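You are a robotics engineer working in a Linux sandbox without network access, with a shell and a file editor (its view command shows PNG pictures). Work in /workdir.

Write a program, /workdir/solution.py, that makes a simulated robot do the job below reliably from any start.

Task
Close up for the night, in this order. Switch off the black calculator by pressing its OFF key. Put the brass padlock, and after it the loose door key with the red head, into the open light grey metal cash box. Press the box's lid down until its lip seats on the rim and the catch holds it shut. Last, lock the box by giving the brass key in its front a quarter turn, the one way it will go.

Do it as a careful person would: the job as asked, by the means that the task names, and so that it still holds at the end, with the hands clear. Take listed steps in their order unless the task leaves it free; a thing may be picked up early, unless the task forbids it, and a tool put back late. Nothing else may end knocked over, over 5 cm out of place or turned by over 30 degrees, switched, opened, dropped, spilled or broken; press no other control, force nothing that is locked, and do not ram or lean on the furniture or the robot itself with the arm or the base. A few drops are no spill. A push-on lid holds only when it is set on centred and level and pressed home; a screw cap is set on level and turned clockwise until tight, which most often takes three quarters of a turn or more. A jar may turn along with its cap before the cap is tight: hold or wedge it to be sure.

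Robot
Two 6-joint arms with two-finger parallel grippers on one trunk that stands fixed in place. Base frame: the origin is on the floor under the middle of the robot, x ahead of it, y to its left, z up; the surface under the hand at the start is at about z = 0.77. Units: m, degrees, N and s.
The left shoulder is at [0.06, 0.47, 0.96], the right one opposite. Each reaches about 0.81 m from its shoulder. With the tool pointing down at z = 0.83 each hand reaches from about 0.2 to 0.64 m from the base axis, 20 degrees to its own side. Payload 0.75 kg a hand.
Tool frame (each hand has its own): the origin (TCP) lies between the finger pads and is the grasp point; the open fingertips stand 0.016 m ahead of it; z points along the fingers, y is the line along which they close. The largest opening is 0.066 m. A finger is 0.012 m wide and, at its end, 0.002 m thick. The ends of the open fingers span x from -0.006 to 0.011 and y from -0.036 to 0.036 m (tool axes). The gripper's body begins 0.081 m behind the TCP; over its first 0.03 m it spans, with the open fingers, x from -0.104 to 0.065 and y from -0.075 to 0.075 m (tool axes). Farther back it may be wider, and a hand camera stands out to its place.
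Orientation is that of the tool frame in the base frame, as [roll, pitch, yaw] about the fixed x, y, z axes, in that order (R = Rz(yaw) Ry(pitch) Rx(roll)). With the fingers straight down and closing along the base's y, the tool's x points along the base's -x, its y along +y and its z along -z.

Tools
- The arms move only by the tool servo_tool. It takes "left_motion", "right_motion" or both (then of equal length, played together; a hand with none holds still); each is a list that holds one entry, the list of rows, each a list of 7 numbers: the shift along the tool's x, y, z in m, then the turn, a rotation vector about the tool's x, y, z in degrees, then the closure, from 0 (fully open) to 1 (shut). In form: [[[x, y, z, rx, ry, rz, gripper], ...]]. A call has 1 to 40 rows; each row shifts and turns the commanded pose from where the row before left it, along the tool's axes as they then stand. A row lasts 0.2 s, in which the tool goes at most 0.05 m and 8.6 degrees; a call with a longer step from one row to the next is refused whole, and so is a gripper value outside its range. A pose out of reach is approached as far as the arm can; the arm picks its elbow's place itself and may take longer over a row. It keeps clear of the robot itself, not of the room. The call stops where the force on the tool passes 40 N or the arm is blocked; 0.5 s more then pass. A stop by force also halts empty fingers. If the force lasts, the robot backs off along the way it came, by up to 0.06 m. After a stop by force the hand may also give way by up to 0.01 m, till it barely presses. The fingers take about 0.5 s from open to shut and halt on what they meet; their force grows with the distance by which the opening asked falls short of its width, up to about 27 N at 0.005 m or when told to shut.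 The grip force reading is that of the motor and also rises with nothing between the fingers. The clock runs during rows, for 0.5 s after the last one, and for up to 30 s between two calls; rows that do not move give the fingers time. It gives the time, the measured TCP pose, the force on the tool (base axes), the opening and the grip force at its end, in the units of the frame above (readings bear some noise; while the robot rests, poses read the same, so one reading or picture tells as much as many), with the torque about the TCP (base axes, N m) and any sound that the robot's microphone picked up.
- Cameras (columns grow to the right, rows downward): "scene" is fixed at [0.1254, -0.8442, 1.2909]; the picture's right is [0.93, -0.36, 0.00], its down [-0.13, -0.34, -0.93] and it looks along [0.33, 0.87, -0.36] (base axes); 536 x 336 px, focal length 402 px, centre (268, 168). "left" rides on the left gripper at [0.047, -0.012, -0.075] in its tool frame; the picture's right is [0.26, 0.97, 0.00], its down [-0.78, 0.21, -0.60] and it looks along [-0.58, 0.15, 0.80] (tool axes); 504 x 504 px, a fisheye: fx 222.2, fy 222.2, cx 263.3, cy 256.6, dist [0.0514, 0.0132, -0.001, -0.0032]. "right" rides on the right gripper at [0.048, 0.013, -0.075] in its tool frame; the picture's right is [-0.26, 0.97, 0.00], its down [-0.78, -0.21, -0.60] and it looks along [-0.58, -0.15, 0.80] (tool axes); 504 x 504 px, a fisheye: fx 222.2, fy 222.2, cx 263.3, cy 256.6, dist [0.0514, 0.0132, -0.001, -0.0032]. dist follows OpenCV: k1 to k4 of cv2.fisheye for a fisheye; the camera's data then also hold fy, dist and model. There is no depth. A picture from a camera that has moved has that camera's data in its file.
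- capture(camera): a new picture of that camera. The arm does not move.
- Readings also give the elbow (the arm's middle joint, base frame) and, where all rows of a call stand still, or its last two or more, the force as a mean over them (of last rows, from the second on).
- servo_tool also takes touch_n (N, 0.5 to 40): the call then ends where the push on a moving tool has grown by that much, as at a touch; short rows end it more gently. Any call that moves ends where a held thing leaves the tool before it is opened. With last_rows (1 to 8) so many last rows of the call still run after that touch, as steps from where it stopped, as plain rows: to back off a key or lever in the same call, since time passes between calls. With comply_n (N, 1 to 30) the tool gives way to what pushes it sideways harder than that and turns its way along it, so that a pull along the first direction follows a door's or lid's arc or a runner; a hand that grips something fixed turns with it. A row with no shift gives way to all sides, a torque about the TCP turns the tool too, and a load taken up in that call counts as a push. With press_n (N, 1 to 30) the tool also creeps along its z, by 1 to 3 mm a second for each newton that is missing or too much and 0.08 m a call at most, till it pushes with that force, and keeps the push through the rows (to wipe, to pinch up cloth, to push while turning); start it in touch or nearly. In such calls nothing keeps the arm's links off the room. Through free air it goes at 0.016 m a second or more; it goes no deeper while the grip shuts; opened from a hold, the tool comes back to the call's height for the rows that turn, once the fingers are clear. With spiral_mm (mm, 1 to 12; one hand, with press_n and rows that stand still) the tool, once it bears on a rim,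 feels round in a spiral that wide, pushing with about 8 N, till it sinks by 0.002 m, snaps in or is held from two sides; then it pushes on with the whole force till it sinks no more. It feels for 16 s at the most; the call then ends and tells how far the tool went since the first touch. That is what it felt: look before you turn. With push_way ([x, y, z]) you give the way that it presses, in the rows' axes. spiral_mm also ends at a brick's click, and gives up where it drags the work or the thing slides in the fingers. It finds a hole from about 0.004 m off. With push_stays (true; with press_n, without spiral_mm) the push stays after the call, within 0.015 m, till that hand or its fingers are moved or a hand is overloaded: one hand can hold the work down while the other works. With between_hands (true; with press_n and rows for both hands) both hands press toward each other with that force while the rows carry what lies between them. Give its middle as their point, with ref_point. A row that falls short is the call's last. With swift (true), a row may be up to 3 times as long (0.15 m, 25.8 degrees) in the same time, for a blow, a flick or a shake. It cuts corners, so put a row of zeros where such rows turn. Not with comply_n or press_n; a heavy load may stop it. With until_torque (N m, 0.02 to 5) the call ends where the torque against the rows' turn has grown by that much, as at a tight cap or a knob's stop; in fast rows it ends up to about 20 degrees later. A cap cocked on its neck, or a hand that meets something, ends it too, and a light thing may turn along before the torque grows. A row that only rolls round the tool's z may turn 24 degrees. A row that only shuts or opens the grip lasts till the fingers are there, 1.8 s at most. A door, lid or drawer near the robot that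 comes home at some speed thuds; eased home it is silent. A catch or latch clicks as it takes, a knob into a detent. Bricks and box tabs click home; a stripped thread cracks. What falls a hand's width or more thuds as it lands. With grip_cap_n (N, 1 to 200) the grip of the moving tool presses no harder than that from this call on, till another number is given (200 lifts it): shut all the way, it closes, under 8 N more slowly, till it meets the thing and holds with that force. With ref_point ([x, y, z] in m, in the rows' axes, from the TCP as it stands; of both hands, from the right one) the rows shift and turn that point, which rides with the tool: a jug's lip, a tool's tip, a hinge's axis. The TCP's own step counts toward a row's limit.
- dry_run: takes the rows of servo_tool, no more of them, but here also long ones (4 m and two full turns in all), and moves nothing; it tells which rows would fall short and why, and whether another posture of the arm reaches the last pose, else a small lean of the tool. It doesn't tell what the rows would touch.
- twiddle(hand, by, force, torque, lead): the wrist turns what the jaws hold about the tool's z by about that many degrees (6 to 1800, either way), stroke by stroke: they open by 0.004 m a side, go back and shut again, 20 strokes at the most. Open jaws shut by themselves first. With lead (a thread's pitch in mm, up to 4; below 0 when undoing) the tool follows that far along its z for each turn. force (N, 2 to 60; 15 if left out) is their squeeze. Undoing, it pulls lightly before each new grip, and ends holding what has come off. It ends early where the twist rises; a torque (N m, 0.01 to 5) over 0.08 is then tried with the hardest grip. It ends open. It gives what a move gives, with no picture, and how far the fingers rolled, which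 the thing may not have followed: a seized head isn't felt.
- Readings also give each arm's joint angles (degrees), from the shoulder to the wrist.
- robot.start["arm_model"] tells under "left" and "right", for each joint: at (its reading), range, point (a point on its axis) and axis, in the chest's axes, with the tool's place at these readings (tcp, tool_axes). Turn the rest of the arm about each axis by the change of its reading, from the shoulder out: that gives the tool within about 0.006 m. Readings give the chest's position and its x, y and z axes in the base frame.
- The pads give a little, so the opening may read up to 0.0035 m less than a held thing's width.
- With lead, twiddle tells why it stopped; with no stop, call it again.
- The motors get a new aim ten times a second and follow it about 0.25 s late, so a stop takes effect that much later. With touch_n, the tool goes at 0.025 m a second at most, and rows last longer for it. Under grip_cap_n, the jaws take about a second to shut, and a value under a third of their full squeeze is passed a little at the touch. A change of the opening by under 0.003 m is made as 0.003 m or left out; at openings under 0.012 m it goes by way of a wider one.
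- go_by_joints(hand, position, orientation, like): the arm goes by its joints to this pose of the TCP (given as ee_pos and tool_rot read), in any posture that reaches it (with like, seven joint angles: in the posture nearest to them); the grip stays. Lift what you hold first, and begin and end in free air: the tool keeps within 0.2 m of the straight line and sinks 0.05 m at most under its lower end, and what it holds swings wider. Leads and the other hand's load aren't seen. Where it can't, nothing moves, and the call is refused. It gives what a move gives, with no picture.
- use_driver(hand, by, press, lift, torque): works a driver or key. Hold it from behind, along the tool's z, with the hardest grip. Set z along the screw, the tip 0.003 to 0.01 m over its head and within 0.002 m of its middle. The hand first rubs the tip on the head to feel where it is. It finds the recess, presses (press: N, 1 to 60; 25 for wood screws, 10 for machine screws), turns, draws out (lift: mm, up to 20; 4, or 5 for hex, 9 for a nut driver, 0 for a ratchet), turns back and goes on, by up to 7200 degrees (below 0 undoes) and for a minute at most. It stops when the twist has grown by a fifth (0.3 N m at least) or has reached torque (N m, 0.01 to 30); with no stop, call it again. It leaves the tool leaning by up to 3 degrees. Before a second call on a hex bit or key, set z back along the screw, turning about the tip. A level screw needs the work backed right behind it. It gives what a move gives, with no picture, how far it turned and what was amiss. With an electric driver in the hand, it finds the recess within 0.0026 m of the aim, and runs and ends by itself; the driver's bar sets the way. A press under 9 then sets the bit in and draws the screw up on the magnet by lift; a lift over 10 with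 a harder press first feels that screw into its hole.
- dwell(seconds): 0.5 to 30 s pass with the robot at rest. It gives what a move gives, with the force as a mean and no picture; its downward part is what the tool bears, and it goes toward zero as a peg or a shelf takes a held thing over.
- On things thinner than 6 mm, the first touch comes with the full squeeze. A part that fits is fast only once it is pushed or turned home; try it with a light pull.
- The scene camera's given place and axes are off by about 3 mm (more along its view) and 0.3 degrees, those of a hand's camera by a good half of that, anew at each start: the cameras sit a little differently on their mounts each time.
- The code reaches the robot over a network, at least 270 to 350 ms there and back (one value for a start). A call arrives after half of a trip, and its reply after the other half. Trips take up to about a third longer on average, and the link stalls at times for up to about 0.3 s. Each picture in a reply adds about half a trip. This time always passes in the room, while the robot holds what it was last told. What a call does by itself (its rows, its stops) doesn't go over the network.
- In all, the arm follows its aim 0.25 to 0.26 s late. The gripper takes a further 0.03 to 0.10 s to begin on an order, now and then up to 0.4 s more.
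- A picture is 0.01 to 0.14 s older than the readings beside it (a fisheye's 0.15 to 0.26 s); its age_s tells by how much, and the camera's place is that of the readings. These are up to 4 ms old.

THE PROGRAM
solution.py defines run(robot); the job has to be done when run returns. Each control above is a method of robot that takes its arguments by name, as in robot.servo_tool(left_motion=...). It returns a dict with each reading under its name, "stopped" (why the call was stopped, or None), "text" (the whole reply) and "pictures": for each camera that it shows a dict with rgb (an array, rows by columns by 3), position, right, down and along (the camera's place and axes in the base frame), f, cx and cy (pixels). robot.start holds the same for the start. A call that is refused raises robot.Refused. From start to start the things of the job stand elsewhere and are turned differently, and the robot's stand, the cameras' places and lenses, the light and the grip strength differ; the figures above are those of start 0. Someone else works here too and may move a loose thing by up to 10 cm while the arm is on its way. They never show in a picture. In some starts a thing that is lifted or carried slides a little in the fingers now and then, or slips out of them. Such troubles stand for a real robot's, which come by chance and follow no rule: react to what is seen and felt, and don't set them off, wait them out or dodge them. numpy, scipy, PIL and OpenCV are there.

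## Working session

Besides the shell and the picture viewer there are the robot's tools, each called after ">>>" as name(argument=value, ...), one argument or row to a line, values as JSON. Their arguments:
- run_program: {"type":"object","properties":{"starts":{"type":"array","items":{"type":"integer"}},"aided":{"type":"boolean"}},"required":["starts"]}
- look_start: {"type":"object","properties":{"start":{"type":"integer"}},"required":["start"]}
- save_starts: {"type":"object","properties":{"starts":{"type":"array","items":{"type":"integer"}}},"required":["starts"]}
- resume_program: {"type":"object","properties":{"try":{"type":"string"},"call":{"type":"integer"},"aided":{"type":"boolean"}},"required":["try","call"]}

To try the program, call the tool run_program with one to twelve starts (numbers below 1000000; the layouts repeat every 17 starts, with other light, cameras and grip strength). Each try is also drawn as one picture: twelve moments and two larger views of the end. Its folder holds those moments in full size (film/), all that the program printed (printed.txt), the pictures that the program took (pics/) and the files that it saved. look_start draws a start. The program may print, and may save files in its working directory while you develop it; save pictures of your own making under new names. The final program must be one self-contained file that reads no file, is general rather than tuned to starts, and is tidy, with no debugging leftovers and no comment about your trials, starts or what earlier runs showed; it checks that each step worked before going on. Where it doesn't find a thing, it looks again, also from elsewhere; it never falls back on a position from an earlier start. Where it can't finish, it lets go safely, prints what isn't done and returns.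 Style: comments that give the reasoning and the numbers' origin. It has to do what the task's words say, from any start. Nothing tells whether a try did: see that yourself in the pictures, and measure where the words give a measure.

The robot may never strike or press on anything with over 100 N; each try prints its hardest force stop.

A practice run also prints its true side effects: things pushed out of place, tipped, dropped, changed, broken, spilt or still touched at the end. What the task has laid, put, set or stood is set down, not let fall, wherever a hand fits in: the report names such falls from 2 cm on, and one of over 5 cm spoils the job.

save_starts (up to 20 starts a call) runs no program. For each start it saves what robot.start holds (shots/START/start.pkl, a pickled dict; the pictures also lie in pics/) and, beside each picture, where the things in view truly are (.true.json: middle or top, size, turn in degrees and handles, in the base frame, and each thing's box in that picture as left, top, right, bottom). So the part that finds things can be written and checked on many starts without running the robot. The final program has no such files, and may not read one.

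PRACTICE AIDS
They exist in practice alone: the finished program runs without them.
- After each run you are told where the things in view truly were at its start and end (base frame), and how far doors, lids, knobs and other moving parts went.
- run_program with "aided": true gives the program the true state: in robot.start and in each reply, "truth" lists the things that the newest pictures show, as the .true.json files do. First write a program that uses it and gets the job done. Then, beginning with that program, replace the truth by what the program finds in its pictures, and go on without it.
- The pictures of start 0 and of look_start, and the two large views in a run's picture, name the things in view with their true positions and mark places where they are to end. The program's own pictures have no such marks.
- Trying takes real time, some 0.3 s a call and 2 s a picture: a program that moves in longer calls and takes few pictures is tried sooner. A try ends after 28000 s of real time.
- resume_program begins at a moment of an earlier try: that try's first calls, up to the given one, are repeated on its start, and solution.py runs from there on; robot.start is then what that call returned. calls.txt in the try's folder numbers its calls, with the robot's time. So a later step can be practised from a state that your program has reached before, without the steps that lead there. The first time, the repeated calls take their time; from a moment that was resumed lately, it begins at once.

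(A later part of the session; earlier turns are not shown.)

```bash
cd /workdir && sed -n '/^def run/,$p' solution.py; grep -n "slipped" solution.py
```

```text
def run(robot):
    def attempt(name, action):
        try:
            action()
        except (Failed, robot.Refused) as reason:
            print(f"Trouble in {name}: {reason}.")
            return False
        return True

    def clear_hands():
        return all([attempt("drawing the right hand back", lambda: job.withdraw(job.right)),
                    attempt("drawing the left hand back", lambda: job.withdraw(job.left))])

    job = Job(robot)
    # The padlock goes to the back of the box, which leaves the front free for the door key.
    steps = [("looking the table over", job.calibrate),
             ("switching off the calculator", job.switch_off),
             ("putting the padlock in", lambda: job.stow(job.padlock, (0.01, 0.045))),
             ("putting the door key in", lambda: job.stow(job.door_key, (-0.04, 0.045))),
             ("shutting the lid", job.shut_lid),
             ("locking the box", job.lock)]
    # Each step looks before it acts, so one that fails can be begun once more from rest.
    while steps and (attempt(*steps[0]) or (clear_hands() and attempt(*steps[0]))):
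        steps.pop(0)
    undone = [name for name, _ in steps] + ([] if clear_hands() else ["clearing the hands"])
    if undone:
        print(f"Not done: {', '.join(undone)}.")
    else:
        print("The calculator is off; the padlock and the door key are locked in the cash box.")
1119:                    print(f"The {thing.name} slipped out of the hand.")
```

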